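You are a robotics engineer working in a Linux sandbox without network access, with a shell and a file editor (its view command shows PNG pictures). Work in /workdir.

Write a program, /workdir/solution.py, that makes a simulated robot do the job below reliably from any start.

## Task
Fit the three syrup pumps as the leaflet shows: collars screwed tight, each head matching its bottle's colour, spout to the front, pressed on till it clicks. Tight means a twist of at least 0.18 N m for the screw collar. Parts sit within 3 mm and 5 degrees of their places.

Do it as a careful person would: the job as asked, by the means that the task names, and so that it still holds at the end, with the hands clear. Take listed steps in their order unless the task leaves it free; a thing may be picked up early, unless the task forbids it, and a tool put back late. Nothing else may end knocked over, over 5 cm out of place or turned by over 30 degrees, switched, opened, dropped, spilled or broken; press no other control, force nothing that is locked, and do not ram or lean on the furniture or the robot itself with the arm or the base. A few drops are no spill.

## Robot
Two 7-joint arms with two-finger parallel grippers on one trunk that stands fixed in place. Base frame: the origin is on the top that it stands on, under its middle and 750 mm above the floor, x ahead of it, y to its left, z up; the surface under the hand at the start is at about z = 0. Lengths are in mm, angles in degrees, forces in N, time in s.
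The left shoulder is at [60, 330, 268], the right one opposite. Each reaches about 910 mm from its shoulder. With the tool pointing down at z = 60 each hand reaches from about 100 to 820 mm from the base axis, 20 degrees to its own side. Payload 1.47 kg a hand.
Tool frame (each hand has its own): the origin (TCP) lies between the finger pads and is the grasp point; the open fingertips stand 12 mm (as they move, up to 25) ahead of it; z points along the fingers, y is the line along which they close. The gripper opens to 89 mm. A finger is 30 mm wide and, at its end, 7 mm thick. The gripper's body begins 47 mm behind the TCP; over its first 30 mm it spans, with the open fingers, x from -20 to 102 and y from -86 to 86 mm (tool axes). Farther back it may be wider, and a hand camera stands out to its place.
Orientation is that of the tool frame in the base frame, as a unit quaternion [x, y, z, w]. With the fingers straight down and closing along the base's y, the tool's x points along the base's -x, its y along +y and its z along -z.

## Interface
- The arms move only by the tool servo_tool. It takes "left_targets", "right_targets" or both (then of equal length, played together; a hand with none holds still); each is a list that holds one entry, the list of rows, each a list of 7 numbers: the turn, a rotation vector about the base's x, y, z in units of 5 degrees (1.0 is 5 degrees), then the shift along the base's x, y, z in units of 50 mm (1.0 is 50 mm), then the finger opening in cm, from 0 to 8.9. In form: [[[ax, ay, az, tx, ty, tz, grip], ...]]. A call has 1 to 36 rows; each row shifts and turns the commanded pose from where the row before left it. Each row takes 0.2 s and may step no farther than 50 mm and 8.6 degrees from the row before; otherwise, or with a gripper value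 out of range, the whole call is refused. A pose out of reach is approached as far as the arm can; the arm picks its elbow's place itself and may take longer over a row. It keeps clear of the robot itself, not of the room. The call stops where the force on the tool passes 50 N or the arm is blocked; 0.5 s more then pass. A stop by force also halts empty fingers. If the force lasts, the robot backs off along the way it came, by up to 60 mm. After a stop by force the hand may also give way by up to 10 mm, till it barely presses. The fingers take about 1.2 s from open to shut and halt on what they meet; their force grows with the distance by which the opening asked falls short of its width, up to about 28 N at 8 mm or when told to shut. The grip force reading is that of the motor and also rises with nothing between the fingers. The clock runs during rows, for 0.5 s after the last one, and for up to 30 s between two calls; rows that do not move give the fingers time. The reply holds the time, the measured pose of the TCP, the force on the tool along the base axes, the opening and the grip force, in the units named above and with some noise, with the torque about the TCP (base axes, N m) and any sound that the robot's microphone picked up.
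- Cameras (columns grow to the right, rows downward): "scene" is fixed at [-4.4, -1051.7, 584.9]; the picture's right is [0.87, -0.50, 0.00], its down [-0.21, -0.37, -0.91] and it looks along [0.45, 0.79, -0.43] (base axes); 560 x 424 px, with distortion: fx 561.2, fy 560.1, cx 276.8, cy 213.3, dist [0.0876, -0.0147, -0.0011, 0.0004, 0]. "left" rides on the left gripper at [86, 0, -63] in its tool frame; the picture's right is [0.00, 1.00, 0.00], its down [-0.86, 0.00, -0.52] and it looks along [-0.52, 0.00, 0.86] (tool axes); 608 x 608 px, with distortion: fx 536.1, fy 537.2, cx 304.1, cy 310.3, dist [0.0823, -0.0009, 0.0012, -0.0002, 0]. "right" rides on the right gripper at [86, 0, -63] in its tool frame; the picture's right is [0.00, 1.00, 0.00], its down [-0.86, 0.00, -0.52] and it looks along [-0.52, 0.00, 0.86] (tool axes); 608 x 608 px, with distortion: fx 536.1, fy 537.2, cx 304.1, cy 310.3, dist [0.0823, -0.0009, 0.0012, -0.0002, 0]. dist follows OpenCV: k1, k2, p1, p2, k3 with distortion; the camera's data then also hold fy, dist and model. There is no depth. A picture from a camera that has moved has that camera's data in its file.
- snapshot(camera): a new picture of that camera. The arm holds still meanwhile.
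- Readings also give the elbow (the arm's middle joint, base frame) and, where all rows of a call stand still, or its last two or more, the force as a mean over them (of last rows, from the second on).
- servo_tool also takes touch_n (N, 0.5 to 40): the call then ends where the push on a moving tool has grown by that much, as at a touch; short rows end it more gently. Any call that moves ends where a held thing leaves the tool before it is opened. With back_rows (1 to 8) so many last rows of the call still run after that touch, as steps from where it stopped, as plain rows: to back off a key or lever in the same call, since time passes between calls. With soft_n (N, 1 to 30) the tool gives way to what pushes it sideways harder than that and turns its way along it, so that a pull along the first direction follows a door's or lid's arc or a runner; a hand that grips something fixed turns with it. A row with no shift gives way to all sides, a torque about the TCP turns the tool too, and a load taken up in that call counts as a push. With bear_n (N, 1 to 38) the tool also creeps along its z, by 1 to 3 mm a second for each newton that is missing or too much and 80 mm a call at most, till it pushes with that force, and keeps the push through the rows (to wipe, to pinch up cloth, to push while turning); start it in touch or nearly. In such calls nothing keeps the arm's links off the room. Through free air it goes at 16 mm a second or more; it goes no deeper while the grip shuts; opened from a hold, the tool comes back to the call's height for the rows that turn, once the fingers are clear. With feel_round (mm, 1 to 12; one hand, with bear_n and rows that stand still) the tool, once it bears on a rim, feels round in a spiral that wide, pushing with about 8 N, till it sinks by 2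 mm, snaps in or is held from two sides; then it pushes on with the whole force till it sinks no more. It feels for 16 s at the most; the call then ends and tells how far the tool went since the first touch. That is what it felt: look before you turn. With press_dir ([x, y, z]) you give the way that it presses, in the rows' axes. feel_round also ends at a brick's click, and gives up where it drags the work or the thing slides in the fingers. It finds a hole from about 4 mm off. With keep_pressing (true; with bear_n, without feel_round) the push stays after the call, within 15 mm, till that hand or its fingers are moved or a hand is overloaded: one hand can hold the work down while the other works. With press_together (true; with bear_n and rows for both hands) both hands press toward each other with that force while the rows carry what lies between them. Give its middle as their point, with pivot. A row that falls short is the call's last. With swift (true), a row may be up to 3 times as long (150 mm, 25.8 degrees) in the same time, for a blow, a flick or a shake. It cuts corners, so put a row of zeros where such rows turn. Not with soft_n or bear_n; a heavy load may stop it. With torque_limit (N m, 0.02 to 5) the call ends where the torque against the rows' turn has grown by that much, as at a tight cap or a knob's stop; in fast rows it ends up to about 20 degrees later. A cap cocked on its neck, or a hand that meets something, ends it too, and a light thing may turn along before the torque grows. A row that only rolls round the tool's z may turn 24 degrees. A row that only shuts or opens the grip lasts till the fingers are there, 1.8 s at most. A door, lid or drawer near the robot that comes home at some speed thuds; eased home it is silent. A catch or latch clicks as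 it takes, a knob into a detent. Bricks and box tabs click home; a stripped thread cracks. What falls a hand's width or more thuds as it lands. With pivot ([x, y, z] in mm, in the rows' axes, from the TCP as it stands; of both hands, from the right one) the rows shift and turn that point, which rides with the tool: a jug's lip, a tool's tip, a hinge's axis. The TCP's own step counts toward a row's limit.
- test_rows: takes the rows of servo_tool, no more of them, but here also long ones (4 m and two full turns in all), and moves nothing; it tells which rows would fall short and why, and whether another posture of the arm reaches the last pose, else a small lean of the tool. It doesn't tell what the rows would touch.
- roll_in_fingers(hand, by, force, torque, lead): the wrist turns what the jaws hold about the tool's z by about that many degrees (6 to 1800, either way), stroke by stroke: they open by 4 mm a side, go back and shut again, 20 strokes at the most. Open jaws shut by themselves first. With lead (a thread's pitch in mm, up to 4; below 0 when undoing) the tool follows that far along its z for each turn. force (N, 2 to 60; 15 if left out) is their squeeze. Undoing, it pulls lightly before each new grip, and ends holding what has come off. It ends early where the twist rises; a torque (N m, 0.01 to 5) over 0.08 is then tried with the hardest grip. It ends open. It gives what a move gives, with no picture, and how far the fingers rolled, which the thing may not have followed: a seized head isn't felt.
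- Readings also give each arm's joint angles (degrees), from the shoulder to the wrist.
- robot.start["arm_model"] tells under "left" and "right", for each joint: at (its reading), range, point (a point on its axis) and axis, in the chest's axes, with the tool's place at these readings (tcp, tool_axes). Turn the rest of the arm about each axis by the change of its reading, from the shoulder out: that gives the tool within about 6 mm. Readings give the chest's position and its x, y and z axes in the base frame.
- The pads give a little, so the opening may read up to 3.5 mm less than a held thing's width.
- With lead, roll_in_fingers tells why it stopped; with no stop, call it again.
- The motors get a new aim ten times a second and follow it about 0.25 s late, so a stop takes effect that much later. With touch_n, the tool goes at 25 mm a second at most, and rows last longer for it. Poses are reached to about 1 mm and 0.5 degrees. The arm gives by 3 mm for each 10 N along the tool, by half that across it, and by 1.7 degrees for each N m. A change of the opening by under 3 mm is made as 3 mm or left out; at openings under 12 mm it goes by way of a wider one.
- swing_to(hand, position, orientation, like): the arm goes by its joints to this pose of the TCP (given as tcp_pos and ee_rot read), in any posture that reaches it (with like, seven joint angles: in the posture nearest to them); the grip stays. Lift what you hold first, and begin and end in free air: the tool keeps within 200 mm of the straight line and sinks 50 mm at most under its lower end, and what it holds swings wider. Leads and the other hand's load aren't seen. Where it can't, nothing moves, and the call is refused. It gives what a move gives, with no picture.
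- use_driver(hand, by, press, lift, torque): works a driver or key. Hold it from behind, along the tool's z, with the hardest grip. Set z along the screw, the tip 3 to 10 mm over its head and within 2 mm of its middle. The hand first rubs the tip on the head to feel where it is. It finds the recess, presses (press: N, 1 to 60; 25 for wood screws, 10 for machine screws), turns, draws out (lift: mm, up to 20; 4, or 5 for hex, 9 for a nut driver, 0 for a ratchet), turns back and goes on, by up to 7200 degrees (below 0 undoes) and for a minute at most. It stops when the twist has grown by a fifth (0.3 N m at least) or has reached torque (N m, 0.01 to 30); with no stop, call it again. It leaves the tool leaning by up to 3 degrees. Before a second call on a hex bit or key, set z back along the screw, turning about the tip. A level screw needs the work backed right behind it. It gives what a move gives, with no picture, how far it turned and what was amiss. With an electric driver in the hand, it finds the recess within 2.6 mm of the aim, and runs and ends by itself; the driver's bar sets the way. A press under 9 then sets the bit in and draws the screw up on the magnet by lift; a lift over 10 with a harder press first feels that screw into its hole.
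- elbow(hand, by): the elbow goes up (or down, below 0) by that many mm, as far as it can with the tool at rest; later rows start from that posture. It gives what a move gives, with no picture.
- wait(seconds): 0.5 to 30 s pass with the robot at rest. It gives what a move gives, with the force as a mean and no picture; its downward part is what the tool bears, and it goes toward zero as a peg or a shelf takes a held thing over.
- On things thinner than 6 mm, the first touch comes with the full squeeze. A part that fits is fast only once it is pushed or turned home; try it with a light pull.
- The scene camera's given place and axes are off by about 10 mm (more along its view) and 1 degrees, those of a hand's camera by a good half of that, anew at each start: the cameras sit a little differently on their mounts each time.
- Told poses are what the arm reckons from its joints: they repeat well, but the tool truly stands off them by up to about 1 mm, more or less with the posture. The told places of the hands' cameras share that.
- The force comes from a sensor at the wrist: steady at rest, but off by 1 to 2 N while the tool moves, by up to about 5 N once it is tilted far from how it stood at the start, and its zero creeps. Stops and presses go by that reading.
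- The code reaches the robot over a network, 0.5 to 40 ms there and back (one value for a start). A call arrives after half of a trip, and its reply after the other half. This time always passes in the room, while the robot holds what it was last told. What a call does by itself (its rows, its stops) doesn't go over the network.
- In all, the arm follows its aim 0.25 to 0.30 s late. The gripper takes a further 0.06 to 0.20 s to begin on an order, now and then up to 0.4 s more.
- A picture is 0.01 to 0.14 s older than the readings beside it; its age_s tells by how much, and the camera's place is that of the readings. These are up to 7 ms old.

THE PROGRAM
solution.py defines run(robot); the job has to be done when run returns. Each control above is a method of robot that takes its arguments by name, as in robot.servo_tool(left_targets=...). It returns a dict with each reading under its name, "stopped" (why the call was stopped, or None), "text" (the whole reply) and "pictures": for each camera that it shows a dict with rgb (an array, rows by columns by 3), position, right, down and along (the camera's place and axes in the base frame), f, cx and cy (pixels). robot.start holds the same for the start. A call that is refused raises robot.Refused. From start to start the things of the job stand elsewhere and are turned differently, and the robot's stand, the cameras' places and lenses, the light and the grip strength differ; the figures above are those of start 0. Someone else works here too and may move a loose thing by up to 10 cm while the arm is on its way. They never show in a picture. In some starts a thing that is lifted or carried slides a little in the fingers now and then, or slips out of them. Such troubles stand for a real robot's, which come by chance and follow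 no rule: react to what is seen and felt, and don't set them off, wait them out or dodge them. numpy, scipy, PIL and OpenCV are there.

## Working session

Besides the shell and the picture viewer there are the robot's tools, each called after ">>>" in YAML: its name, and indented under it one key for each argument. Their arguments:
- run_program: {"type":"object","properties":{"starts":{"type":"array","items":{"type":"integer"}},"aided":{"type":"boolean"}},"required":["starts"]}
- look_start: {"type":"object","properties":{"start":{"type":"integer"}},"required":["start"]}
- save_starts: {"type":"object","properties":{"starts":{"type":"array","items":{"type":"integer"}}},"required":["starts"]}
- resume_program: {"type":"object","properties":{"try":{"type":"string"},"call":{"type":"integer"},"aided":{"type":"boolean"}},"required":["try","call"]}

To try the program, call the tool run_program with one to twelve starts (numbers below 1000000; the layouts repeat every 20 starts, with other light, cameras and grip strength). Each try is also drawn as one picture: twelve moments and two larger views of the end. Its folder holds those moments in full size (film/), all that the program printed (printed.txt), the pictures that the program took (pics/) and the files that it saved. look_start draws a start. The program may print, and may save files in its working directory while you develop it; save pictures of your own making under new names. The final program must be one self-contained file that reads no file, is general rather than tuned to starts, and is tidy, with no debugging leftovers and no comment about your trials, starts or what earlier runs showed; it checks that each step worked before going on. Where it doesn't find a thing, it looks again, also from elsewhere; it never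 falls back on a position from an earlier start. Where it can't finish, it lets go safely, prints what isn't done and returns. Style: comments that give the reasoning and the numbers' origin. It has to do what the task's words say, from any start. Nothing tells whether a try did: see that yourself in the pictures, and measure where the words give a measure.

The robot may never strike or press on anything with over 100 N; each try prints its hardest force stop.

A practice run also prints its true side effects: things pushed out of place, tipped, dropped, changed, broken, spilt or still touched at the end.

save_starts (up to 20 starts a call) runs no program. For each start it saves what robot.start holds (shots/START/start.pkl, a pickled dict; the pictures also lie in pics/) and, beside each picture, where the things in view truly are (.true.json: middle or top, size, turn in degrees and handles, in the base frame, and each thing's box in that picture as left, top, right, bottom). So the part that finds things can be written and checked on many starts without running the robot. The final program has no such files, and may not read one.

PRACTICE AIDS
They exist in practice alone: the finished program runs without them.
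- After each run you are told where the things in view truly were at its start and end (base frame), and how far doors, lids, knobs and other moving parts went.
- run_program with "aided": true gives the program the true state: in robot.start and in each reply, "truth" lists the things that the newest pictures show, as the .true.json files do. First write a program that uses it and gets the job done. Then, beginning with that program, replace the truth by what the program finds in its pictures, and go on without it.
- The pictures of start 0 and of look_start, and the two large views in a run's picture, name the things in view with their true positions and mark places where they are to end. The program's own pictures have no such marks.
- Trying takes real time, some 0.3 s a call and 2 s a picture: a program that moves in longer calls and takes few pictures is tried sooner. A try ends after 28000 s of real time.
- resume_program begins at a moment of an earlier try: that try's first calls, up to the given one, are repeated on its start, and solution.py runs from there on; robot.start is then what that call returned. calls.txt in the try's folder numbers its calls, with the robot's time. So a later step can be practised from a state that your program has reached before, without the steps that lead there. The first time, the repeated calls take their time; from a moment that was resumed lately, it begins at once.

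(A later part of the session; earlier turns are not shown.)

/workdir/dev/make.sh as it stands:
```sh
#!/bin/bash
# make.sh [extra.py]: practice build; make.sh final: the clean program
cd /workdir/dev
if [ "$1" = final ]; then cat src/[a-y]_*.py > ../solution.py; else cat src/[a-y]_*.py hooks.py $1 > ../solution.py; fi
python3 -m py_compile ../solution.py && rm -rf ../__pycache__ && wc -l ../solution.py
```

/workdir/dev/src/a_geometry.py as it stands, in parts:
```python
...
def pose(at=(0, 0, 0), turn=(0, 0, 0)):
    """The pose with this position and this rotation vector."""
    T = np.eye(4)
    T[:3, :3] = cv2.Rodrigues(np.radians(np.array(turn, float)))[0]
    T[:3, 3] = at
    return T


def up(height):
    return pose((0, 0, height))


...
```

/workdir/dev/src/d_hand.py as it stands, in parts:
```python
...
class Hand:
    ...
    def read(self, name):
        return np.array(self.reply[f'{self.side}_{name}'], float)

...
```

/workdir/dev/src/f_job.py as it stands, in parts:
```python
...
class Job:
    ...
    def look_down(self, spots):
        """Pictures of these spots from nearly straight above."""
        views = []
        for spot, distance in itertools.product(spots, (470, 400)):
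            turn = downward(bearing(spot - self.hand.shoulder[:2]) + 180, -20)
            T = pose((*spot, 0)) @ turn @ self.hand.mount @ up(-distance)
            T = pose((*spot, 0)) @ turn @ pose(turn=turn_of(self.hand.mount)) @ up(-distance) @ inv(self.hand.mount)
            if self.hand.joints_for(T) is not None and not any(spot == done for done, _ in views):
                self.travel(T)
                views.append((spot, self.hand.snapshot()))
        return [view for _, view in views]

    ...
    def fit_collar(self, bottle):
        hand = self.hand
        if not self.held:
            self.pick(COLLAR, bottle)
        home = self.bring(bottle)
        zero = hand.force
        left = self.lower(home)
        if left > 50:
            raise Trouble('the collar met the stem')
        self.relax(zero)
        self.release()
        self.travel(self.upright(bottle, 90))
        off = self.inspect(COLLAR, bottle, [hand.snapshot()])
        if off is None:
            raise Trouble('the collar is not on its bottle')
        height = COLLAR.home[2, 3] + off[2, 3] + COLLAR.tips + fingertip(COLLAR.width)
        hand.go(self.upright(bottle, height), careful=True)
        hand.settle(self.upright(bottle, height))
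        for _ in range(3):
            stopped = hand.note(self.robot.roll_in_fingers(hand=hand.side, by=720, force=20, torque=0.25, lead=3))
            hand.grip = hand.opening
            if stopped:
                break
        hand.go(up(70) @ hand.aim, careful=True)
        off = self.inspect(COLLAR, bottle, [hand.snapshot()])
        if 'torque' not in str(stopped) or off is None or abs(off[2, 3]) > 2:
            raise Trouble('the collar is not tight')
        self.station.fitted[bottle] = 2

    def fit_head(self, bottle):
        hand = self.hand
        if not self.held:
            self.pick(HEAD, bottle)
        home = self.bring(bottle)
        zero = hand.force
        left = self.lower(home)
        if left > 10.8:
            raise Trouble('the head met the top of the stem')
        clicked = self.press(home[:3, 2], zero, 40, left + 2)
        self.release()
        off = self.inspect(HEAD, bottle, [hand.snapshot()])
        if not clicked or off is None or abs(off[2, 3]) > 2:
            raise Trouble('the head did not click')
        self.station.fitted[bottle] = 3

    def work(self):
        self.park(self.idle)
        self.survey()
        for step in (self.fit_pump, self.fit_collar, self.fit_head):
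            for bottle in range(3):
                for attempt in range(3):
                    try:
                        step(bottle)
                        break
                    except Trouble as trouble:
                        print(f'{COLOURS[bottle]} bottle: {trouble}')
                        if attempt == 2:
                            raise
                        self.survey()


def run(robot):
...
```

```bash
cd /workdir/runs/012_start8; grep -v "      step" printed.txt | cut -c1-200 | head -230
```

```text
[  10.8|    8]   pic 1 (call 9)
[  16.4|   12]   pic 2 (call 14)
[  20.1|   15]   pic 3 (call 19)
[  25.4|   20]   pic 4 (call 24)
[  35.5|   31]   pic 5 (call 29)
[  41.0|   36]   pic 6 (call 34)
[  46.4|   40]   pic 7 (call 39)
[  46.4|   49] calibrate 0.18 [ 6.92 -4.25  4.13] [-0.46 -0.1  -0.16] 12
[  46.4|   57] calibrate 0.18 [ 6.95 -4.35  4.16] [-0.47 -0.1  -0.16] 12
[  46.4|   65] rack [ 380.01 -100.33  142.98] [ -0.05   0.02 -90.01]
[  46.4|   65]      pump None [405.14 129.67 129.71] [0. 0. 0.] 1.48 2
[  46.4|   65]      pump None [265.14 129.71 129.78] [0. 0. 0.] 1.48 2
[  46.4|   65]      pump None [335.17 129.63 129.67] [0. 0. 0.] 1.36 2
[  46.4|   65]      collar None [ 239.85 -100.14   27.39] [0. 0. 0.] 5.39 6
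[  46.4|   65]      collar None [ 258.82 -182.19   27.38] [0. 0. 0.] 5.38 6
[  46.4|   65]      collar None [239.76 -20.24  26.91] [0. 0. 0.] 4.56 5
[  46.4|   65]      head 0 [ 332.53 -325.11   34.08] [  -0.    -0.  -168.5] 3.06 4
[  46.4|   65]      head 1 [ 240.96 -325.22   34.29] [  0.     0.   144.55] 2.26 3
[  46.4|   65]      head 2 [ 401.77 -352.68   33.66] [ 0.    0.   57.02] 1.71 2
[  83.4|   88]   pic 8 (call 49)
[  83.4|   88]     locate[pick] moved [-0.08  0.08 -0.47] [-0.01  0.08  0.  ] support 0.73
[  87.3|   91]   pic 9 (call 52)
[  87.3|   92]     locate[pick] moved [0.14 0.02 0.05] [-0.1  -0.05 -0.  ] support 0.73
[  93.8|   99]   pic 10 (call 58)
[  93.8|  100]     locate[check_hold] moved [ 0.26 -0.28 -0.3 ] [ 0.11 -0.15 -0.  ] support 0.68
[  93.8|  100] PICKED pump 0 at [405.2  129.76 129.29] [-0.11  0.03  0.  ] w 15.8 27.9 tool z [-0. -0. -1.] [  52.7   20.7    0.4   91.5   -0.1   67.9 -127. ]
[  99.9|  107]   pic 11 (call 65)
[  99.9|  107]     locate[check_hold] moved [ 0.76 -0.04 -0.98] [0.08 0.19 0.  ] support 0.86
[  99.9|  107]     locate[track_rack] moved [ 0.07 -0.07 -0.28] [ 0.   -0.05 -0.02] support 0.86
[ 102.6|  110]   pic 12 (call 68)
[ 102.6|  111]     locate[check_hold] moved [ 0.1  -0.01 -0.12] [-0.02 -0.02 -0.  ] support 0.83
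[ 102.6|  111]     locate[track_rack] moved [-0.14  0.09 -0.12] [ 0.   -0.01 -0.05] support 0.89
[ 110.0|  118] brought [380.19  -5.27 142.41] [ 0.05 -0.02 -0.09] off [  0.27  -0.75 122.18] [-0.11  0.07  0.2 ]
[ 115.6|  124] lower: left -1.42 F [0.1 0.1 1.6]
[ 122.0|  131]   pic 13 (call 80)
[ 122.0|  131]     locate[inspect] moved [ 0.03 -0.08 -4.  ] [ 0.33  0.04 -0.  ] support 0.77
[ 122.0|  131] inspect pump 0 [ 0.03 -0.08 -1.  ] [ 0.33  0.04 -0.  ]
[ 133.0|  139]   pic 14 (call 90)
[ 133.0|  139]     locate[pick] moved [-0.21  0.14 -0.07] [ 0.07 -0.11  0.  ] support 0.76
[ 136.9|  142]   pic 15 (call 93)
[ 136.9|  142]     locate[pick] moved [ 0.13  0.06 -0.24] [-0.07 -0.   -0.  ] support 0.75
[ 143.1|  149]   pic 16 (call 99)
[ 143.1|  149]     locate[check_hold] moved [ 0.61 -0.03 -0.67] [ 0.31 -0.11 -0.  ] support 0.62
[ 143.1|  149] PICKED pump 1 at [265.05 129.91 129.47] [ 0.01 -0.12 -0.  ] w 15.8 27.9 tool z [ 0. -0. -1.] [  55.1    6.9   11.5  110.2   -1.7   63.  -112.7]
[ 149.0|  155]   pic 17 (call 106)
[ 149.0|  155]     locate[check_hold] moved [ 0.52 -0.2  -0.68] [-0.27  0.2  -0.  ] support 0.86
[ 149.0|  155]     locate[track_rack] moved [-0.04 -0.2   0.23] [0.02 0.   0.2 ] support 0.78
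[ 151.9|  158]   pic 18 (call 109)
[ 151.9|  159]     locate[check_hold] moved [ 0.19 -0.01 -0.26] [-0.01  0.07  0.  ] support 0.84
[ 151.9|  159]     locate[track_rack] moved [-0.13  0.07  0.18] [ 0.01  0.06 -0.06] support 0.76
[ 159.5|  165] brought [ 380.11 -100.19  142.92] [-0.05 -0.15  0.05] off [  0.3   -0.21 121.94] [-0.03  0.2  -0.17]
[ 165.0|  170] lower: left -2.17 F [-0.1  0.2  0.7]
[ 170.1|  174]   pic 19 (call 120)
[ 170.1|  174]     locate[inspect] moved [ 0.37 -0.18 -3.99] [ 0.28 -0.02  0.  ] support 0.85
[ 170.1|  174] inspect pump 1 [ 0.37 -0.18 -0.99] [ 0.28 -0.02  0.  ]
[ 179.5|  181]   pic 20 (call 130)
[ 179.5|  181]     locate[pick] moved [-0.21  0.01 -0.11] [-0.1  -0.14  0.  ] support 0.74
[ 183.4|  185]   pic 21 (call 133)
[ 183.4|  185]     locate[pick] moved [ 0.23 -0.02 -0.2 ] [0.04 0.09 0.  ] support 0.74
[ 189.8|  192]   pic 22 (call 139)
[ 189.8|  192]     locate[check_hold] moved [ 0.77 -0.3  -0.91] [0.11 0.02 0.  ] support 0.67
[ 189.8|  192] PICKED pump 2 at [335.2  129.62 129.36] [-0.06 -0.06 -0.  ] w 15.8 28.5 tool z [ 0. -0. -1.] [  56.1   13.     3.3  102.3   -1.    64.8 -120. ]
[ 197.6|  201]   pic 23 (call 146)
[ 197.6|  201]     locate[check_hold] moved [ 0.01 -0.1  -0.02] [-0.03  0.05 -0.  ] support 0.83
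[ 197.6|  201]     locate[track_rack] moved [-0.01 -0.57 -0.12] [0.01 0.06 0.34] support 0.75
[ 200.4|  204]   pic 24 (call 149)
[ 200.4|  205]     locate[check_hold] moved [ 0.07 -0.01 -0.08] [-0.02  0.01 -0.  ] support 0.81
[ 200.4|  205]     locate[track_rack] moved [ 0.18  0.33 -0.12] [0.02 0.08 0.08] support 0.73
[ 204.5|  209] brought [ 380.47 -195.24  142.47] [ 0.15 -0.19  0.47] off [ -0.23   0.1  121.89] [-0.16  0.2   0.1 ]
[ 210.0|  214] lower: left -1.01 F [-0.5 -0.2  2.8]
[ 216.4|  222]   pic 25 (call 158)
[ 216.4|  222]     locate[inspect] moved [-0.1  -0.18 -3.55] [ 0.16 -0.12 -0.  ] support 0.78
[ 216.4|  222] inspect pump 2 [-0.1  -0.18 -0.55] [ 0.16 -0.12 -0.  ]
[ 232.1|  231]   pic 26 (call 168)
[ 232.1|  232]     locate[pick] moved [ 0.52 -0.43 -1.31] [-0.6  -0.12  0.  ] support 0.91
[ 236.0|  234]   pic 27 (call 171)
[ 236.0|  235]     locate[pick] moved [-0.32  0.2   1.1 ] [ 0.36  0.02 -0.  ] support 0.83
[ 242.9|  244]   pic 28 (call 177)
[ 242.9|  244]     locate[check_hold] moved [ 0.67  0.46 -0.9 ] [-0.   -0.61 -0.  ] support 0.89
[ 242.9|  244] PICKED collar 0 at [ 240.05 -100.35   27.18] [-0.23 -0.1   0.  ] w 37.6 27.9 tool z [ 0. -0. -1.] [ 51.3 -21.8   0.6 162.8   0.1  39.  -83.2]
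[ 249.3|  253]   pic 29 (call 184)
[ 249.3|  253]     locate[check_hold] moved [ 0.27  0.01 -0.26] [-0.11  0.06  0.  ] support 0.86
[ 249.3|  253]     locate[track_rack] moved [ 0.5  -0.32 -0.37] [ 0.02 -0.07 -0.59] support 0.64
[ 252.1|  257]   pic 30 (call 187)
[ 252.1|  258]     locate[check_hold] moved [-0.05  0.02  0.06] [-0.01 -0.14 -0.  ] support 0.85
[ 252.1|  258]     locate[track_rack] moved [ 0.05 -0.05 -0.11] [ 0.02 -0.14 -0.06] support 0.59
[ 259.8|  266] brought [379.64  -5.82 149.01] [-0.25 -0.43 14.83] off [ 0.04 -0.48 59.27] [ 0.21 -0.23  0.04]
[ 262.7|  272]   call 194 servo_tool heard None stopped stopped in row 3 (right hand): the force on the tool changed by as much as was asked; the commanded pose now lies on the row's line, as far alon
[ 262.7|  272] lower: left 10.86 F [0.3 0.2 0.7]
[ 275.0|  281]   pic 31 (call 204)
[ 275.0|  281]     locate[inspect] moved [-0.94  0.52  5.83] [-0.23  0.19  0.  ] support 0.7
[ 275.0|  281] inspect collar 0 [-0.94  0.52  8.83] [-0.23  0.19  0.  ]
[ 324.2|  349]   call 208 roll_in_fingers heard None stopped None [379.8, -5.0, 160.3] [0.0, 0.2, -0.2] w 58.1 720.0 5
[ 363.6|  410]   call 209 roll_in_fingers heard None stopped the twist at the wrist rose to the torque asked for [380.1, -4.9, 156.9] [0.4, 0.0, 0.0] w 58.1 415.0 5
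[ 367.4|  413]   pic 32 (call 212)
[ 367.4|  413]     locate[inspect] moved [-0.57 -0.21 -4.18] [-0.37  0.13  0.  ] support 0.84
[ 367.4|  413] inspect collar 0 [-0.57 -0.21 -1.18] [-0.37  0.13  0.  ]
[ 384.9|  424]   pic 33 (call 222)
[ 384.9|  424]     locate[pick] moved [ 0.58  0.05 -1.57] [ 0.06 -0.19  0.  ] support 0.94
[ 388.7|  427]   pic 34 (call 225)
[ 388.7|  427]     locate[pick] moved [-0.42 -0.05  1.02] [0.04 0.06 0.  ] support 0.83
[ 395.1|  435]   pic 35 (call 231)
[ 395.1|  435]     locate[check_hold] moved [ 0.68 -0.49 -0.23] [-0.08 -0.51  0.  ] support 0.87
[ 395.1|  435] PICKED collar 1 at [ 258.98 -182.19   26.83] [ 0.11 -0.12  0.  ] w 38.9 28.2 tool z [ 0.  0. -1.] [  36.9  -33.5   -0.4  170.9   -0.4   42.5 -143.2]
[ 401.5|  442]   pic 36 (call 238)
[ 401.5|  442]     locate[check_hold] moved [ 0.37 -0.02 -0.32] [-0.13  0.03 -0.  ] support 0.81
[ 401.5|  443]     locate[track_rack] moved [-0.19  0.32  0.11] [0.02 0.19 0.18] support 0.66
[ 404.4|  446]   pic 37 (call 241)
[ 404.4|  447]     locate[check_hold] moved [-0.06 -0.    0.06] [-0.01 -0.13 -0.  ] support 0.81
[ 404.4|  447]     locate[track_rack] moved [0.06 0.12 0.07] [ 0.01 -0.2  -0.  ] support 0.62
[ 408.5|  452] brought [ 379.67 -100.59  149.36] [  0.02  -0.43 -29.99] off [-0.23 -0.06 59.28] [-0.04 -0.04 -0.14]
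[ 411.6|  456]   call 245 servo_tool heard None stopped stopped in row 3 (right hand): the force on the tool changed by as much as was asked; the commanded pose now lies on the row's line, as far alon
[ 411.6|  456] lower: left 7.47 F [ 0.7 -0.3  0.7]
[ 423.5|  464]   pic 38 (call 255)
[ 423.5|  464]     locate[inspect] moved [-0.38  0.57  4.78] [ 0.27  0.03 -0.  ] support 0.83
[ 423.5|  464] inspect collar 1 [-0.38  0.57  7.78] [ 0.27  0.03 -0.  ]
[ 476.0|  546]   call 262 roll_in_fingers heard None stopped None [380.0, -99.9, 158.7] [0.7, -0.2, 0.0] w 56.8 720.0 5
[ 515.6|  617]   call 263 roll_in_fingers heard None stopped the twist at the wrist rose to the torque asked for [379.3, -100.9, 156.1] [0.6, -0.3, 0.0] w 57.1 360.0 5
[ 519.5|  620]   pic 39 (call 266)
[ 519.5|  621]     locate[inspect] moved [ 0.13 -0.27 -4.31] [-0.25 -0.49 -0.  ] support 0.78
[ 519.5|  621] inspect collar 1 [ 0.13 -0.27 -1.31] [-0.25 -0.49 -0.  ]
[ 535.2|  631]   pic 40 (call 276)
[ 535.2|  631]     locate[pick] moved [ 0.96  0.21 -0.25] [-0.08 -0.81  0.  ] support 0.93
[ 539.1|  634]   pic 41 (call 279)
[ 539.1|  634]     locate[pick] moved [ 0.44 -0.18 -0.8 ] [-0.25  0.12  0.  ] support 0.82
[ 545.5|  643]   pic 42 (call 285)
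[ 545.5|  643]     locate[check_hold] moved [-0.08 -0.01  0.26] [0.   0.06 0.  ] support 0.85
[ 545.5|  643] PICKED collar 2 at [241.16 -20.21  25.86] [-0.33 -0.69 -0.  ] w 38.9 27.5 tool z [ 0.01 -0.   -1.  ] [  57.8   -7.8    2.3  150.3   -0.8   37.2 -119.2]
[ 546.9|  644]   call 287 servo_tool heard None stopped stopped in row 4 (right hand): the held thing left the tool; the commanded pose is now the measured one [240.6, -20.8, 179.9] [0.7, -0.1, -0.6] 
green bottle: the right hand was held up at [241. -21. 180.]: stopped in row 4 (right hand): the held thing left the tool; the commanded pose is now the measured one
[ 552.9|  649]   pic 43 (call 292)
[ 556.8|  653]   pic 44 (call 297)
[ 560.7|  656]   pic 45 (call 302)
[ 566.0|  660]   pic 46 (call 307)
[ 566.0|  666] rack [ 379.97 -100.51  142.78] [ -0.37  -0.29 -90.19]
[ 566.0|  666]      collar None [247.2  -29.48  25.7 ] [0. 0. 0.] 1.79 2
[ 566.0|  666]      head 2 [ 401.76 -352.58   33.8 ] [ 0.    0.   56.79] 2.53 3
[ 566.0|  666]      head 0 [ 332.54 -325.09   34.48] [  -0.     -0.   -170.44] 2.3 3
[ 566.0|  666]      head 1 [ 241.12 -325.19   34.95] [  0.     0.   144.46] 0.77 1
[ 578.9|  676]   pic 47 (call 314)
green bottle: the collar has left the fingers
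[ 584.5|  681]   pic 48 (call 319)
[ 588.5|  685]   pic 49 (call 324)
[ 592.3|  689]   pic 50 (call 329)
[ 597.5|  693]   pic 51 (call 334)
[ 597.5|  700] rack [ 379.92 -100.47  142.59] [ -0.27  -0.16 -90.15]
[ 597.5|  700]      collar None [247.31 -29.5   26.  ] [0. 0. 0.] 1.79 2
[ 597.5|  700]      head 2 [ 401.66 -352.68   33.39] [ 0.    0.   56.64] 2.46 3
[ 597.5|  700]      head 0 [ 332.45 -325.46   33.57] [  -0.     -0.   -159.91] 2.3 3
[ 597.5|  700]      head 1 [ 240.64 -325.74   33.86] [  0.     0.   144.41] 0.79 1
[ 621.6|  717]   pic 52 (call 344)
[ 621.6|  717]     locate[pick] moved [1.34 0.08 0.28] [-0.08 -0.82  0.  ] support 0.94
[ 625.5|  720]   pic 53 (call 347)
[ 625.5|  720]     locate[pick] moved [-0.1  -0.13  0.35] [0.03 0.5  0.  ] support 0.86
[ 631.9|  729]   pic 54 (call 353)
[ 631.9|  730]     locate[check_hold] moved [ 0.67  0.14 -0.15] [-0.01 -0.41 -0.  ] support 0.81
[ 631.9|  730] PICKED collar 2 at [248.54 -29.55  26.63] [-0.05 -0.32 -0.  ] w 38.9 27.4 tool z [-0. -0. -1.] [  54.8   -8.5    3.2  150.9    0.6   37.6 -122.4]
[ 638.3|  738]   pic 55 (call 360)
[ 638.3|  738]     locate[check_hold] moved [ 0.04  0.01 -0.06] [-0.06  0.06  0.  ] support 0.86
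[ 638.3|  738]     locate[track_rack] moved [-0.28 -0.77  0.33] [0.04 0.04 0.21] support 0.68
[ 641.3|  743]   pic 56 (call 363)
[ 641.3|  743]     locate[check_hold] moved [-0.02  0.01  0.02] [-0.04 -0.    0.  ] support 0.79
[ 641.3|  743]     locate[track_rack] moved [0.03 0.13 0.05] [0.03 0.04 0.02] support 0.67
[ 645.6|  748] brought [ 379.46 -195.24  150.25] [ -0.08  -0.45 -29.93] off [ 0.04 -0.08 58.79] [-0.14 -0.    0.13]
[ 648.6|  753]   call 367 servo_tool heard None stopped stopped in row 3 (right hand): the force on the tool changed by as much as was asked; the commanded pose now lies on the row's line, as far alon
[ 648.6|  753] lower: left 6.69 F [0.5 0.2 0.9]
[ 660.2|  762]   pic 57 (call 377)
[ 660.2|  762]     locate[inspect] moved [0.05 0.51 4.54] [ 0.52 -0.01  0.  ] support 0.82
[ 660.2|  762] inspect collar 2 [0.05 0.51 7.54] [ 0.52 -0.01  0.  ]
[ 712.8|  846]   call 384 roll_in_fingers heard None stopped None [379.7, -194.9, 160.3] [0.4, 0.3, 0.0] w 57.8 720.0 5
[ 750.8|  923]   call 385 roll_in_fingers heard None stopped the twist at the wrist rose to the torque asked for [379.6, -195.1, 157.7] [0.4, -0.2, -0.3] w 58.1 375.0 5
[ 754.7|  927]   pic 58 (call 388)
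[ 754.7|  927]     locate[inspect] moved [-0.16 -0.16 -4.87] [0.14 0.09 0.  ] support 0.8
[ 754.7|  927] inspect collar 2 [-0.16 -0.16 -1.87] [0.14 0.09 0.  ]
[ 770.3|  938]   pic 59 (call 398)
[ 770.3|  938]     locate[pick] moved [-0.96 -0.46 -0.55] [ 0.07 -0.31  0.49] support 0.81
[ 774.1|  942]   pic 60 (call 401)
[ 774.1|  942]     locate[pick] moved [-0.   -0.03  0.13] [ 0.19 -0.21  0.23] support 0.81
[ 780.5|  950]   pic 61 (call 407)
[ 780.5|  950]     locate[check_hold] moved [ 0.36 -0.04 -0.18] [-0.03 -0.02  0.02] support 0.75
[ 780.5|  950] PICKED head 0 at [ 333.2  -324.67   33.15] [  -0.66   -0.5  -159.19] w 27.7 28.2 tool z [-0.   -0.01 -1.  ] [  0.1 -27.3   1.6 165.5   0.2  42.2 138.6]
[ 791.8|  962]   pic 62 (call 414)
[ 791.8|  963]     locate[check_hold] moved [-0.33 -0.01  0.33] [ 0.07 -0.22 -0.03] support 0.72
[ 791.8|  963]     locate[track_rack] moved [ 0.25  0.11 -0.48] [ 0.    0.02 -0.35] support 0.69
[ 795.0|  967]   pic 63 (call 417)
[ 795.0|  967]     locate[check_hold] moved [-0.05 -0.02  0.03] [ 0.05 -0.07 -0.03] support 0.72
[ 795.0|  968]     locate[track_rack] moved [-0.27  0.13 -0.42] [-0.   -0.02  0.05] support 0.68
[ 802.9|  987] brought [380.13  -5.36 197.71] [  0.44  -0.29 179.77] off [-0.15 -0.81 14.92] [-0.14  0.13 -0.25]
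[ 804.0|  990]   call 424 servo_tool heard None stopped stopped in row 1 (right hand): the force on the tool changed by as much as was asked; the commanded pose now lies on the row's line, as far alon
[ 804.0|  990] lower: left 10.62 F [ 0.  -0.2  0.7]
[ 834.8| 1080]   call 446 servo_tool heard snap stopped None [380.6, -5.2, 205.9] [1.0, 1.5, 21.1] w 27.7  
[ 848.7| 1119] press: True [380.6  -5.1 205.9] F [0.92 2.67 1.29]
[ 853.8| 1125]   pic 64 (call 460)
[ 853.8| 1125]     locate[inspect] moved [-0.31  0.28 -2.3 ] [-0.07 -0.24 -0.14] support 0.77
[ 853.8| 1125] inspect head 0 [-0.31  0.28  0.7 ] [-0.07 -0.24 -0.14]
[ 868.1| 1136]   pic 65 (call 470)
[ 868.1| 1136]     locate[pick] moved [ 0.32 -0.71  0.38] [-0.22 -0.23  0.16] support 0.76
[ 871.9| 1139]   pic 66 (call 473)
[ 871.9| 1139]     locate[pick] moved [-0.13  0.05 -0.56] [-0.24 -0.05 -0.21] support 0.74
[ 878.3| 1148]   pic 67 (call 479)
[ 878.3| 1148]     locate[check_hold] moved [ 0.24 -0.09 -0.87] [-0.   -0.16  0.15] support 0.76
[ 878.3| 1148] PICKED head 1 at [ 240.87 -325.09   33.68] [  0.17  -0.7  144.35] w 28.1 27.8 tool z [-0.22  0.35 -0.91] [ -15.2  -32.1   -3.8  167.    14.9   65.  -149.3]
[ 885.0| 1156]   pic 68 (call 484)
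[ 885.0| 1156]     locate[check_hold] moved [-0.19 -0.02  0.51] [-0.06 -0.01 -0.  ] support 0.73
[ 885.0| 1157]     locate[track_rack] moved [0.02 0.12 0.12] [-0.02  0.32  0.  ] support 0.7
[ 888.4| 1162]   pic 69 (call 487)
[ 888.4| 1162]     locate[check_hold] moved [ 0.01  0.   -0.04] [-0.05 -0.14  0.09] support 0.68
[ 888.4| 1163]     locate[track_rack] moved [-0.19 -0.04 -0.17] [0.01 0.11 0.07] support 0.66
[ 897.0| 1183] brought [ 379.13 -100.13  197.92] [ -0.74  -0.17 179.83] off [ 0.1   0.96 15.88] [-0.07 -0.07 -0.1 ]
[ 898.3| 1187]   call 494 servo_tool heard None stopped stopped in row 1 (right hand): the force on the tool changed by as much as was asked; the commanded pose now lies on the row's line, as far alon
[ 898.3| 1187] lower: left 9.47 F [-0.6 -0.1  0.5]
[ 920.6| 1250]   call 510 servo_tool heard snap stopped None [388.5, -104.3, 209.2] [-1.2, 0.2, 17.6] w 28.1  
[ 931.8| 1281] press: True [ 388.4 -104.1  209.2] F [0.32 0.54 0.94]
[ 936.8| 1286]   pic 70 (call 522)
[ 936.8| 1286]     locate[inspect] moved [ 0.4  -0.03 -2.75] [-0.12 -0.21 -0.12] support 0.72
[ 936.8| 1286] inspect head 1 [ 0.4  -0.03  0.25] [-0.12 -0.21 -0.12]
[ 955.5| 1300]   pic 71 (call 532)
[ 955.5| 1300]     locate[pick] moved [ 0.84  0.35 -0.26] [0.25 0.36 0.09] support 0.79
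[ 959.4| 1303]   pic 72 (call 535)
[ 959.4| 1303]     locate[pick] moved [-0.06  0.03  0.27] [0.1  0.26 0.12] support 0.8
[ 966.0| 1312]   pic 73 (call 541)
[ 966.0| 1312]     locate[check_hold] moved [ 0.39  0.09 -0.28] [-0.01 -0.17 -0.51] support 0.74
[ 966.0| 1312] PICKED head 2 at [ 401.77 -351.82   33.4 ] [ 0.01  0.74 56.85] w 27.7 27.9 tool z [-0.01 -0.01 -1.  ] [ -6.6 -11.8   3.2 152.4   0.5  39.8 141.3]
[ 973.4| 1321]   pic 74 (call 548)
[ 973.4| 1321]     locate[check_hold] moved [ 0.05  0.02 -0.02] [-0.03  0.22  0.17] support 0.76
[ 973.4| 1322]     locate[track_rack] moved [ 0.24 -0.33  0.2 ] [0.03 0.03 0.2 ] support 0.71
[ 977.1| 1328]   pic 75 (call 551)
[ 977.1| 1328]     locate[check_hold] moved [ 0.01 -0.02 -0.01] [-0.   -0.    0.02] support 0.75
[ 977.1| 1329]     locate[track_rack] moved [-0.23  0.06 -0.13] [ 0.03  0.09 -0.15] support 0.7
[ 981.9| 1341] brought [ 378.8  -195.29  197.54] [ -0.73  -0.32 179.89] off [-0.04  0.19 15.84] [-0.14  0.12 -0.06]
```

```bash
cd /workdir/runs/012_start8; ls; head -60 calls.txt | cut -c1-160; cd ..; ls
```

```text
calls.txt
film
film.png
pics
printed.txt
replay.pkl
solution.py
1 0.1 s test_rows
2 1.3 s servo_tool
3 4.1 s swing_to
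4 5.1 s servo_tool
5 5.1 s test_rows
6 6.3 s servo_tool
7 9.8 s swing_to
8 10.8 s servo_tool
9 10.8 s snapshot
10 11.0 s test_rows
11 12.2 s servo_tool
12 14.6 s swing_to
13 16.4 s servo_tool
14 16.4 s snapshot
15 16.5 s test_rows
16 17.7 s servo_tool
17 19.1 s swing_to
18 20.1 s servo_tool
19 20.2 s snapshot
20 20.3 s test_rows
21 21.5 s servo_tool
22 23.6 s swing_to
23 25.4 s servo_tool
24 25.4 s snapshot
25 30.2 s test_rows
26 31.4 s servo_tool
27 34.5 s swing_to
28 35.5 s servo_tool
29 35.5 s snapshot
30 35.7 s test_rows
31 36.9 s servo_tool
32 40.0 s swing_to
33 41.0 s servo_tool
34 41.0 s snapshot
35 41.1 s test_rows
36 42.3 s servo_tool
37 45.4 s swing_to
38 46.4 s servo_tool
39 46.5 s snapshot
40 72.0 s test_rows
41 73.2 s servo_tool
42 74.8 s servo_tool
43 74.8 s test_rows
44 76.0 s servo_tool
45 78.4 s swing_to
46 80.2 s servo_tool
47 80.2 s test_rows
48 83.4 s servo_tool
49 83.5 s snapshot
50 83.7 s test_rows
51 87.3 s servo_tool
52 87.3 s snapshot
53 87.7 s test_rows
54 88.9 s servo_tool
55 90.3 s servo_tool
56 90.3 s test_rows
57 93.8 s servo_tool
58 93.8 s snapshot
59 94.1 s test_rows
60 96.1 s servo_tool
002_start4
003_start0
004_start0
005_start0
006_start0
007_start8
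008_start8
009_start8
010_start8
011_start8
012_start8
```

```bash
cd /workdir/dev; python3 - <<'E'
import re
p='src/f_job.py'; s=open(p).read()
s=s.replace("            T = pose((*spot, 0)) @ turn @ self.hand.mount @ up(-distance)\n","")
s=s.replace("""                        if attempt == 2:
                            raise
""","""                        if attempt == 2:
                            raise
                        if self.held and self.hand.opening < self.held.kind.width - 4:
                            self.held = None
""")
s=s.replace("if left > 10.8:","if left > 11.5:").replace("if 'torque' not in str(stopped) or off is None or abs(off[2, 3]) > 2:","if 'torque' not in str(stopped) or off is None or abs(off[2, 3]) > 3:")
open(p,'w').write(s)
E
echo "VERBOSE = False" > /tmp/x.py; ./make.sh /tmp/x.py
```

```text
1029 ../solution.py
```

>>> run_program:
  starts: [1,9,16,12]
  aided: true

```text
start 1: the program ran to its end; ended at 927 s after 493 calls; force stops 0; side effects: none; picture: runs/013_start1/film.png
truly, at the start (base frame, mm): syrup rack middle [420.0, -102.0, 76.0], turned 87.0 degrees; syrup pump middle [337.0, 132.0, 92.0], turned -92.0 degrees; syrup pump middle [407.0, 130.0, 92.0], turned -92.0 degrees; screw collar middle [253.0, -15.0, 18.0], turned -1.0 degrees; pump head middle [303.0, -328.0, 21.0], turned -72.0 degrees; screw collar middle [235.0, -95.0, 18.0], turned -92.0 degrees; pump head middle [214.0, -308.0, 21.0], turned -127.0 degrees; screw collar middle [233.0, -175.0, 18.0], turned -92.0 degrees; pump head middle [403.0, -341.0, 21.0], turned -32.0 degrees; leaflet middle [585.0, -420.0, 133.0], turned -90.0 degrees; pump holder middle [337.0, 132.0, 36.0], turned -92.0 degrees; short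 blue board middle [310.0, -97.0, 4.0], turned -92.0 degrees
truly, at the end (base frame, mm): syrup rack middle [420.0, -102.0, 76.0], turned 87.0 degrees; syrup pump middle [425.0, -7.0, 105.0], turned -118.0 degrees; syrup pump middle [416.0, -198.0, 105.0], turned -94.0 degrees; syrup pump middle [420.0, -103.0, 105.0], turned -95.0 degrees; screw collar middle [420.0, -102.0, 140.0], turned -47.0 degrees; pump head middle [435.0, -199.0, 189.0], turned 86.0 degrees; screw collar middle [416.0, -197.0, 140.0], turned -70.0 degrees; pump head middle [214.0, -308.0, 21.0], turned -127.0 degrees; screw collar middle [424.0, -7.0, 140.0], turned -109.0 degrees; pump head middle [403.0, -341.0, 21.0], turned -32.0 degrees; leaflet middle [585.0, -420.0, 133.0], turned -90.0 degrees; short blue board middle [310.0, -97.0, 4.0], turned -92.0 degrees
] M [ 0.04 -0.18  0.  ] 
[ 760.8| 1027]       step [ 417.  -198.1  204.2] F [6.84 2.49 9.96] M [ 0.05 -0.18  0.01] 
[ 762.2| 1030]       step [ 416.8 -198.2  204.2] F [6.33 2.98 5.7 ] M [ 0.06 -0.19 -0.01] 
[ 763.6| 1033]       step [ 416.6 -198.   204.3] F [5.73 1.79 4.4 ] M [ 0.06 -0.2   0.01] 
[ 764.9| 1036]       step [ 416.6 -198.   204.3] F [4.92 3.29 2.87] M [ 0.08 -0.18  0.  ] 
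[ 766.3| 1039]       step [ 416.6 -198.   204.3] F [4.15 1.91 1.69] M [ 0.06 -0.14  0.  ] 
[ 767.7| 1042]       step [ 416.6 -198.   204.3] F [2.37 0.22 2.67] M [ 0.02 -0.09  0.  ] 
[ 769.0| 1045]       step [ 416.6 -198.   204.3] F [3.27 0.49 0.8 ] M [ 0.01 -0.13 -0.01] 
[ 770.4| 1049]       step [ 416.6 -198.   204.3] F [1.58 1.8  1.56] M [ 0.05 -0.09  0.  ] 
[ 771.8| 1052]       step [ 416.6 -198.   204.3] F [1.52 1.87 1.74] M [ 0.04 -0.08  0.01] 
[ 771.8| 1052] press: False [ 416.6 -198.   204.3] F [1.52 1.87 1.74]
[ 776.8| 1056]   pic 52 (call 391)
[ 776.8| 1056]     locate[inspect] moved [ 0.16 -0.12  0.75] [-0.1   0.34 -0.12] support 0.77
[ 776.8| 1056] inspect head 0 [ 0.16 -0.12  3.75] [-0.1   0.34 -0.12]
red bottle: the head did not click
[ 781.5| 1060]   pic 53 (call 396)
[ 786.1| 1063]   pic 54 (call 401)
[ 789.9| 1066]   pic 55 (call 406)
[ 795.1| 1070]   pic 56 (call 411)
[ 808.3| 1086]   pic 57 (call 416)
[ 813.6| 1090]   pic 58 (call 421)
[ 818.0| 1093]   pic 59 (call 426)
[ 822.0| 1096]   pic 60 (call 431)
[ 826.7| 1100]   pic 61 (call 436)
[ 830.7| 1103]   pic 62 (call 441)
[ 830.7| 1125] rack [ 420.49 -102.35  142.85] [ 0.27 -0.07 87.36]
[ 830.7| 1125]      head 2 [ 414.04 -324.92   33.52] [  -0.     -0.   -121.88] 4.05 5
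[ 830.7| 1125]      head 1 [ 230.31 -319.6    34.07] [  0.     0.   142.88] 1.63 2
red bottle: no head is seen where the hand can take it
[ 856.8| 1139]   pic 63 (call 446)
[ 860.6| 1142]   pic 64 (call 451)
[ 864.2| 1145]   pic 65 (call 456)
[ 869.4| 1149]   pic 66 (call 461)
[ 882.5| 1166]   pic 67 (call 466)
[ 887.8| 1170]   pic 68 (call 471)
[ 892.1| 1173]   pic 69 (call 476)
[ 897.6| 1177]   pic 70 (call 481)
[ 901.5| 1180]   pic 71 (call 486)
[ 905.5| 1183]   pic 72 (call 491)
[ 905.5| 1204] rack [ 420.46 -102.4   142.97] [ 0.16 -0.08 87.35]
[ 905.5| 1204]      head 2 [ 413.9  -325.06   33.47] [  -0.     -0.   -122.41] 3.99 5
[ 905.5| 1204]      head 1 [ 229.77 -319.71   33.72] [  0.     0.   142.56] 1.61 2
red bottle: no head is seen where the hand can take it
Not done: no head is seen where the hand can take it
[ 927.4| 1216] END

start 9: the program ran to its end; ended at 353 s after 255 calls; force stops 0; side effects: pump0 is still touched; picture: runs/013_start9/film.png
truly, at the start (base frame, mm): syrup rack middle [429.0, -32.0, 74.0], turned -168.0 degrees; syrup pump middle [260.0, 127.0, 92.0], turned -92.0 degrees; syrup pump middle [330.0, 125.0, 92.0], turned -92.0 degrees; syrup pump middle [400.0, 123.0, 92.0], turned -92.0 degrees; screw collar middle [231.0, -22.0, 18.0], turned -92.0 degrees; pump head middle [297.0, -335.0, 21.0], turned -72.0 degrees; screw collar middle [228.0, -102.0, 18.0], turned -92.0 degrees; pump head middle [208.0, -315.0, 21.0], turned -127.0 degrees; screw collar middle [226.0, -182.0, 18.0], turned -92.0 degrees; pump head middle [397.0, -348.0, 21.0], turned -32.0 degrees; pump holder middle [330.0, 125.0, 36.0], turned -92.0 degrees; short blue board middle [303.0, -104.0, 4.0], turned -92.0 degrees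; leaflet middle [581.0, -406.0, 133.0], turned -92.0 degrees
truly, at the end (base frame, mm): syrup rack middle [429.0, -32.0, 74.0], turned -168.0 degrees; syrup pump middle [433.0, -33.0, 281.0], turned -104.0 degrees; syrup pump middle [430.0, -32.0, 103.0], turned -102.0 degrees; syrup pump middle [522.0, -12.0, 102.0], turned -94.0 degrees; screw collar middle [231.0, -22.0, 18.0], turned -92.0 degrees; pump head middle [297.0, -335.0, 21.0], turned -72.0 degrees; screw collar middle [228.0, -102.0, 18.0], turned -92.0 degrees; pump head middle [208.0, -315.0, 21.0], turned -127.0 degrees; screw collar middle [226.0, -182.0, 18.0], turned -92.0 degrees; pump head middle [397.0, -348.0, 21.0], turned -32.0 degrees; pump holder middle [330.0, 125.0, 36.0], turned -92.0 degrees; short blue board middle [303.0, -104.0, 4.0], turned -92.0 degrees
 ] support 0.78
[ 262.1|  360]   pic 31 (call 187)
[ 262.1|  361]     locate[check_hold] moved [ 0.48 -0.64 -0.26] [ 0.11 -0.   -0.  ] support 0.78
[ 262.1|  361] PICKED pump 1 at [259.94 127.32 130.37] [ 0.05 -0.05 -0.  ] w 15.9 28.2 tool z [ 0. -0. -1.] [  63.8    6.     2.8  111.1   -0.4   62.9 -113.3]
[ 269.6|  369]   pic 32 (call 194)
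[ 269.6|  369]     locate[check_hold] moved [ 0.08  0.02 -0.04] [0.05 0.03 0.  ] support 0.78
[ 269.6|  370]     locate[track_rack] moved [ 0.05  0.   -0.11] [ 0.   -0.15  0.07] support 0.53
yellow bottle: the rack is not where it was
[ 276.1|  377]   pic 33 (call 199)
[ 280.8|  383]   pic 34 (call 204)
[ 285.2|  388]   pic 35 (call 209)
[ 290.4|  394]   pic 36 (call 214)
[ 302.0|  413]   pic 37 (call 219)
[ 305.8|  418]   pic 38 (call 224)
[ 310.2|  424]   pic 39 (call 229)
[ 314.1|  429]   pic 40 (call 234)
[ 318.2|  435]   pic 41 (call 239)
[ 323.8|  443]   pic 42 (call 244)
[ 323.8|  461] rack [430.31 -31.95 142.98] [  -0.33    0.15 -167.7 ]
[ 323.8|  461]      pump None [266.46 -90.82 131.38] [0. 0. 0.] 0.67 1
[ 323.8|  461]      pump None [237.89 -25.66 128.26] [0. 0. 0.] 0.56 1
[ 323.8|  461]      collar None [ 226.03 -181.6    27.66] [0. 0. 0.] 2.85 3
[ 323.8|  461]      collar None [ 227.22 -100.2    24.91] [0. 0. 0.] 0.92 1
[ 323.8|  461]      head 0 [ 314.93 -329.     34.05] [  -0.    -0.  -162.6] 2.4 3
[ 323.8|  461]      head 2 [ 407.02 -331.76   33.93] [  -0.     -0.   -122.61] 2.28 3
[ 323.8|  461]      head 1 [ 223.17 -326.39   34.11] [  0.     0.   143.68] 1.59 2
[ 349.0|  489]   pic 43 (call 251)
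[ 349.0|  489]     locate[check_hold] moved [ 1.84 -0.06 -2.69] [-0.31 -6.36  0.  ] support 0.82
[ 349.0|  490]     locate[track_rack] moved [-0.24  0.43 -0.09] [ 0.01 -0.15  0.07] support 0.57
[ 351.7|  493]   call 253 servo_tool heard None stopped stopped in row 2 (right hand): the force on the tool changed by as much as was asked; the commanded pose now lies on the row's line, as far along as the tool got [434.2, -33.0, 334.1] [-0.2, 0.4, 0.8] w 15.6  
yellow bottle: the right hand was held up at [434. -33. 334.]: stopped in row 2 (right hand): the force on the tool changed by as much as was asked; the commanded pose now lies on the row's line, as far along as the tool got
Not done: the right hand was held up at [434. -33. 334.]: stopped in row 2 (right hand): the force on the tool changed by as much as was asked; the commanded pose now lies on the row's line, as far along as the tool got
[ 352.9|  495] END

start 16: the program ran to its end; ended at 936 s after 515 calls; force stops 0; side effects: none; picture: runs/013_start16/film.png
truly, at the start (base frame, mm): syrup rack middle [359.0, -186.0, 76.0], turned -71.0 degrees; syrup pump middle [265.0, 79.0, 92.0], turned -93.0 degrees; syrup pump middle [335.0, 75.0, 92.0], turned -93.0 degrees; syrup pump middle [404.0, 72.0, 92.0], turned -93.0 degrees; screw collar middle [232.0, -70.0, 18.0], turned -93.0 degrees; pump head middle [292.0, -385.0, 21.0], turned -73.0 degrees; screw collar middle [217.0, -130.0, 18.0], turned -68.0 degrees; pump head middle [204.0, -363.0, 21.0], turned -128.0 degrees; screw collar middle [225.0, -230.0, 18.0], turned -93.0 degrees; pump head middle [392.0, -399.0, 21.0], turned -33.0 degrees; pump holder middle [335.0, 75.0, 36.0], turned -93.0 degrees; short blue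 board middle [303.0, -153.0, 4.0], turned -93.0 degrees; leaflet middle [585.0, -470.0, 133.0], turned -90.0 degrees
truly, at the end (base frame, mm): syrup rack middle [358.0, -186.0, 76.0], turned -71.0 degrees; syrup pump middle [390.0, -276.0, 105.0], turned -104.0 degrees; syrup pump middle [359.0, -187.0, 105.0], turned -88.0 degrees; syrup pump middle [327.0, -97.0, 105.0], turned -89.0 degrees; screw collar middle [389.0, -276.0, 140.0], turned -87.0 degrees; pump head middle [309.0, -101.0, 186.0], turned -78.0 degrees; screw collar middle [358.0, -186.0, 140.0], turned -133.0 degrees; pump head middle [341.0, -192.0, 186.0], turned -73.0 degrees; screw collar middle [328.0, -96.0, 140.0], turned -138.0 degrees; pump head middle [372.0, -282.0, 186.0], turned -73.0 degrees; short blue board middle [303.0, -153.0, 4.0], turned -93.0 degrees; leaflet middle [585.0, -470.0, 133.0], turned -90.0 degrees; pump holder middle [334.0, 75.0, 36.0], turned -93.0 degrees
.5   5.62] M [ 0.07 -0.08 -0.01] 
[ 901.1| 1276]       step [ 386.8 -279.6  218. ] F [-4.11 -0.5   6.96] M [ 0.09 -0.07 -0.01] 
[ 902.5| 1279]       step [ 386.5 -279.6  217.8] F [-2.3  -1.33  6.9 ] M [ 0.07 -0.13 -0.01] 
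[ 903.9| 1282]       step [ 386.4 -279.6  216.1] F [-0.76  0.97  5.27] M [ 0.13 -0.19 -0.02] 
[ 905.2| 1285]       step [ 386.5 -279.5  215.6] F [-2.44 -1.17  7.51] M [ 0.05 -0.12 -0.03] 
[ 906.6| 1288]       step [ 386.5 -279.7  215.5] F [-3.02  0.82  9.48] M [ 0.15 -0.12 -0.01] 
[ 908.0| 1291]       step [ 386.5 -279.8  215.1] F [-3.96  1.01 11.09] M [ 0.14 -0.06  0.  ] 
[ 909.3| 1294]       step [ 386.3 -279.6  215. ] F [-4.04 -2.12 12.57] M [ 0.06 -0.1  -0.01] 
[ 910.7| 1297]       step [ 386.3 -279.7  214.7] F [-4.   -0.13 13.87] M [ 0.14 -0.12  0.  ] 
[ 912.1| 1300]       step [ 386.1 -279.6  214.7] F [-1.84 -0.74 13.57] M [ 0.11 -0.19 -0.02] 
[ 913.4| 1303]       step [ 386.2 -279.8  214.3] F [-3.24 -0.9  16.49] M [ 0.11 -0.14 -0.01] 
[ 914.8| 1307]       step [ 386.2 -279.8  214.2] F [-3.55 -0.89 17.19] M [ 0.14 -0.15 -0.01] 
[ 916.1| 1310]       step [ 386.1 -279.8  213.9] F [-1.93 -1.71 18.17] M [ 0.07 -0.2  -0.03] 
[ 917.5| 1313]       step [ 386.  -279.6  213.6] F [-2.5  -1.78 19.76] M [ 0.09 -0.19 -0.02] 
[ 918.9| 1316]   call 501 servo_tool heard snap stopped None [386.3, -279.6, 210.0] [0.5, 0.7, 15.8] w 28.1  
[ 918.9| 1316]       step [ 386.3 -279.6  210. ] F [ 0.77  0.77 15.32] M [ 0.17 -0.24 -0.01] snap
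[ 920.3| 1319]       step [ 386.2 -279.6  210. ] F [5.02 0.95 8.26] M [ 0.13 -0.35 -0.02] 
[ 921.6| 1322]       step [ 386.3 -279.5  210.1] F [ 3.75 -0.52  5.94] M [ 0.09 -0.36 -0.03] 
[ 923.0| 1325]       step [ 386.2 -279.5  210.1] F [ 5.74 -0.49  2.47] M [ 0.11 -0.39 -0.03] 
[ 924.4| 1329]       step [ 386.3 -279.6  210.1] F [3.18 0.38 3.35] M [ 0.11 -0.3  -0.03] 
[ 925.7| 1332]       step [ 386.3 -279.5  210.1] F [ 2.87 -2.09  2.01] M [ 0.05 -0.29 -0.02] 
[ 927.1| 1335]       step [ 386.4 -279.5  210.1] F [ 1.38 -1.34  1.36] M [ 0.04 -0.25 -0.04] 
[ 928.5| 1338]       step [ 386.4 -279.5  210.1] F [ 1.36 -1.36  1.49] M [ 0.05 -0.28 -0.03] 
[ 929.8| 1341]       step [ 386.5 -279.5  210.1] F [-0.38 -0.57  0.42] M [ 0.06 -0.21 -0.03] 
[ 929.8| 1341] press: True [ 386.5 -279.5  210.1] F [-0.38 -0.57  0.42]
[ 934.8| 1346]   pic 64 (call 513)
[ 934.8| 1346]     locate[inspect] moved [-0.04  0.07 -2.77] [-0.07 -0.18 -0.75] support 0.82
[ 934.8| 1346] inspect head 2 [-0.04  0.07  0.23] [-0.07 -0.18 -0.75]
[ 936.3| 1347] END

start 12: the program ran to its end; ended at 947 s after 531 calls; force stops 0; side effects: none; picture: runs/013_start12/film.png
truly, at the start (base frame, mm): syrup rack middle [437.0, -24.0, 74.0], turned 157.0 degrees; syrup pump middle [265.0, 130.0, 92.0], turned -90.0 degrees; syrup pump middle [335.0, 130.0, 92.0], turned -90.0 degrees; syrup pump middle [405.0, 130.0, 92.0], turned -90.0 degrees; screw collar middle [240.0, -20.0, 18.0], turned -90.0 degrees; pump head middle [315.0, -331.0, 21.0], turned -70.0 degrees; screw collar middle [240.0, -100.0, 18.0], turned -90.0 degrees; pump head middle [232.0, -296.0, 21.0], turned -120.0 degrees; screw collar middle [255.0, -217.0, 18.0], turned 67.0 degrees; pump head middle [415.0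, -341.0, 21.0], turned -30.0 degrees; short blue board middle [315.0, -100.0, 4.0], turned -90.0 degrees; leaflet middle [585.0, -420.0, 133.0], turned -90.0 degrees; pump holder middle [335.0, 130.0, 36.0], turned -90.0 degrees
truly, at the end (base frame, mm): syrup rack middle [437.0, -25.0, 74.0], turned 157.0 degrees; syrup pump middle [350.0, 13.0, 105.0], turned -83.0 degrees; syrup pump middle [524.0, -62.0, 102.0], turned -83.0 degrees; syrup pump middle [436.0, -25.0, 103.0], turned -83.0 degrees; screw collar middle [438.0, -25.0, 138.0], turned -80.0 degrees; pump head middle [533.0, -45.0, 183.0], turned 156.0 degrees; screw collar middle [525.0, -62.0, 137.0], turned -46.0 degrees; pump head middle [445.0, -8.0, 184.0], turned 157.0 degrees; screw collar middle [350.0, 13.0, 139.0], turned 79.0 degrees; pump head middle [358.0, 30.0, 186.0], turned 158.0 degrees; pump holder middle [335.0, 130.0, 36.0], turned -90.0 degrees; short blue board middle [315.0, -100.0, 4.0], turned -90.0 degrees
.79 0.23 8.92] M [-0.09  0.02 -0.01] 
[ 910.5| 1290]       step [351.6  12.6 212.4] F [-1.71 -1.49 10.99] M [-0.1   0.09 -0.01] 
[ 911.8| 1293]       step [351.5  12.5 212.3] F [-0.01 -1.04 11.78] M [-0.07  0.03 -0.01] 
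[ 913.2| 1296]       step [351.5  12.6 212.1] F [-0.37 -1.48 13.26] M [-0.08  0.06 -0.02] 
[ 914.5| 1299]       step [351.3  12.6 212. ] F [-0.95 -2.17 14.92] M [-0.15  0.05 -0.02] 
[ 915.9| 1302]       step [351.4  12.6 211.8] F [-0.13 -0.82 15.8 ] M [-0.05  0.06  0.  ] 
[ 917.2| 1305]       step [351.5  12.6 211.6] F [-0.88 -1.59 17.6 ] M [-0.1   0.07 -0.02] 
[ 918.6| 1308]       step [351.4  12.5 211.5] F [-0.39 -0.36 18.69] M [-0.08  0.06  0.  ] 
[ 919.9| 1311]       step [351.8  12.4 211.2] F [-0.85 -0.87 20.24] M [-0.06  0.06  0.  ] 
[ 921.3| 1314]       step [351.9  12.4 211. ] F [-1.45 -1.57 22.01] M [-0.14  0.12 -0.01] 
[ 922.6| 1318]       step [351.9  12.5 210.7] F [-2.05 -2.34 23.8 ] M [-0.12  0.12 -0.01] 
[ 924.0| 1321]       step [351.8  12.3 210.4] F [-1.68 -1.36 25.01] M [-0.1   0.13 -0.01] 
[ 925.3| 1324]       step [351.9  12.5 210.2] F [-1.87 -1.53 26.39] M [-0.08  0.14  0.  ] 
[ 926.6| 1327]   call 515 servo_tool heard snap stopped None [351.4, 12.1, 205.9] [0.3, 2.1, 20.8] w 27.6  
[ 926.6| 1327]       step [351.4  12.1 205.9] F [-0.22  1.31 22.86] M [-0.08  0.04  0.  ] snap
[ 928.0| 1330]       step [350.9  11.6 205.9] F [ 3.12  4.49 11.08] M [ 0.04 -0.05  0.  ] 
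[ 929.3| 1333]       step [350.9  11.6 205.9] F [3.65 4.47 7.99] M [ 0.05 -0.03  0.  ] 
[ 930.7| 1336]       step [350.8  11.6 205.9] F [4.87 5.85 4.49] M [ 0.06 -0.1   0.  ] 
[ 932.0| 1339]       step [350.8  11.6 205.9] F [4.18 4.51 3.62] M [ 0.02 -0.09 -0.01] 
[ 933.4| 1343]       step [351.   11.8 205.9] F [2.21 3.88 2.99] M [ 0.04 -0.07 -0.02] 
[ 934.8| 1346]       step [351.   11.7 205.9] F [2.05 3.76 3.11] M [ 0.01 -0.03 -0.01] 
[ 936.1| 1349]       step [351.2  12.3 205.9] F [3.32 2.2  1.86] M [-0.01 -0.07  0.01] 
[ 937.5| 1352]       step [351.4  12.4 205.9] F [1.86 2.58 2.31] M [ 0.    0.   -0.02] 
[ 938.8| 1355]       step [351.4  12.4 205.9] F [1.73 2.53 2.36] M [ 0.    0.01 -0.01] 
[ 940.1| 1358]       step [351.4  12.4 205.9] F [1.96 2.92 0.66] M [ 0.   -0.01 -0.01] 
[ 940.1| 1358] press: True [351.4  12.4 205.9] F [1.96 2.92 0.66]
[ 945.1| 1362]   pic 64 (call 529)
[ 945.1| 1362]     locate[inspect] moved [ 0.04 -0.2  -2.65] [-0.02 -0.21  0.42] support 0.71
[ 945.1| 1362] inspect head 2 [ 0.04 -0.2   0.35] [-0.02 -0.21  0.42]
[ 946.5| 1363] END
```

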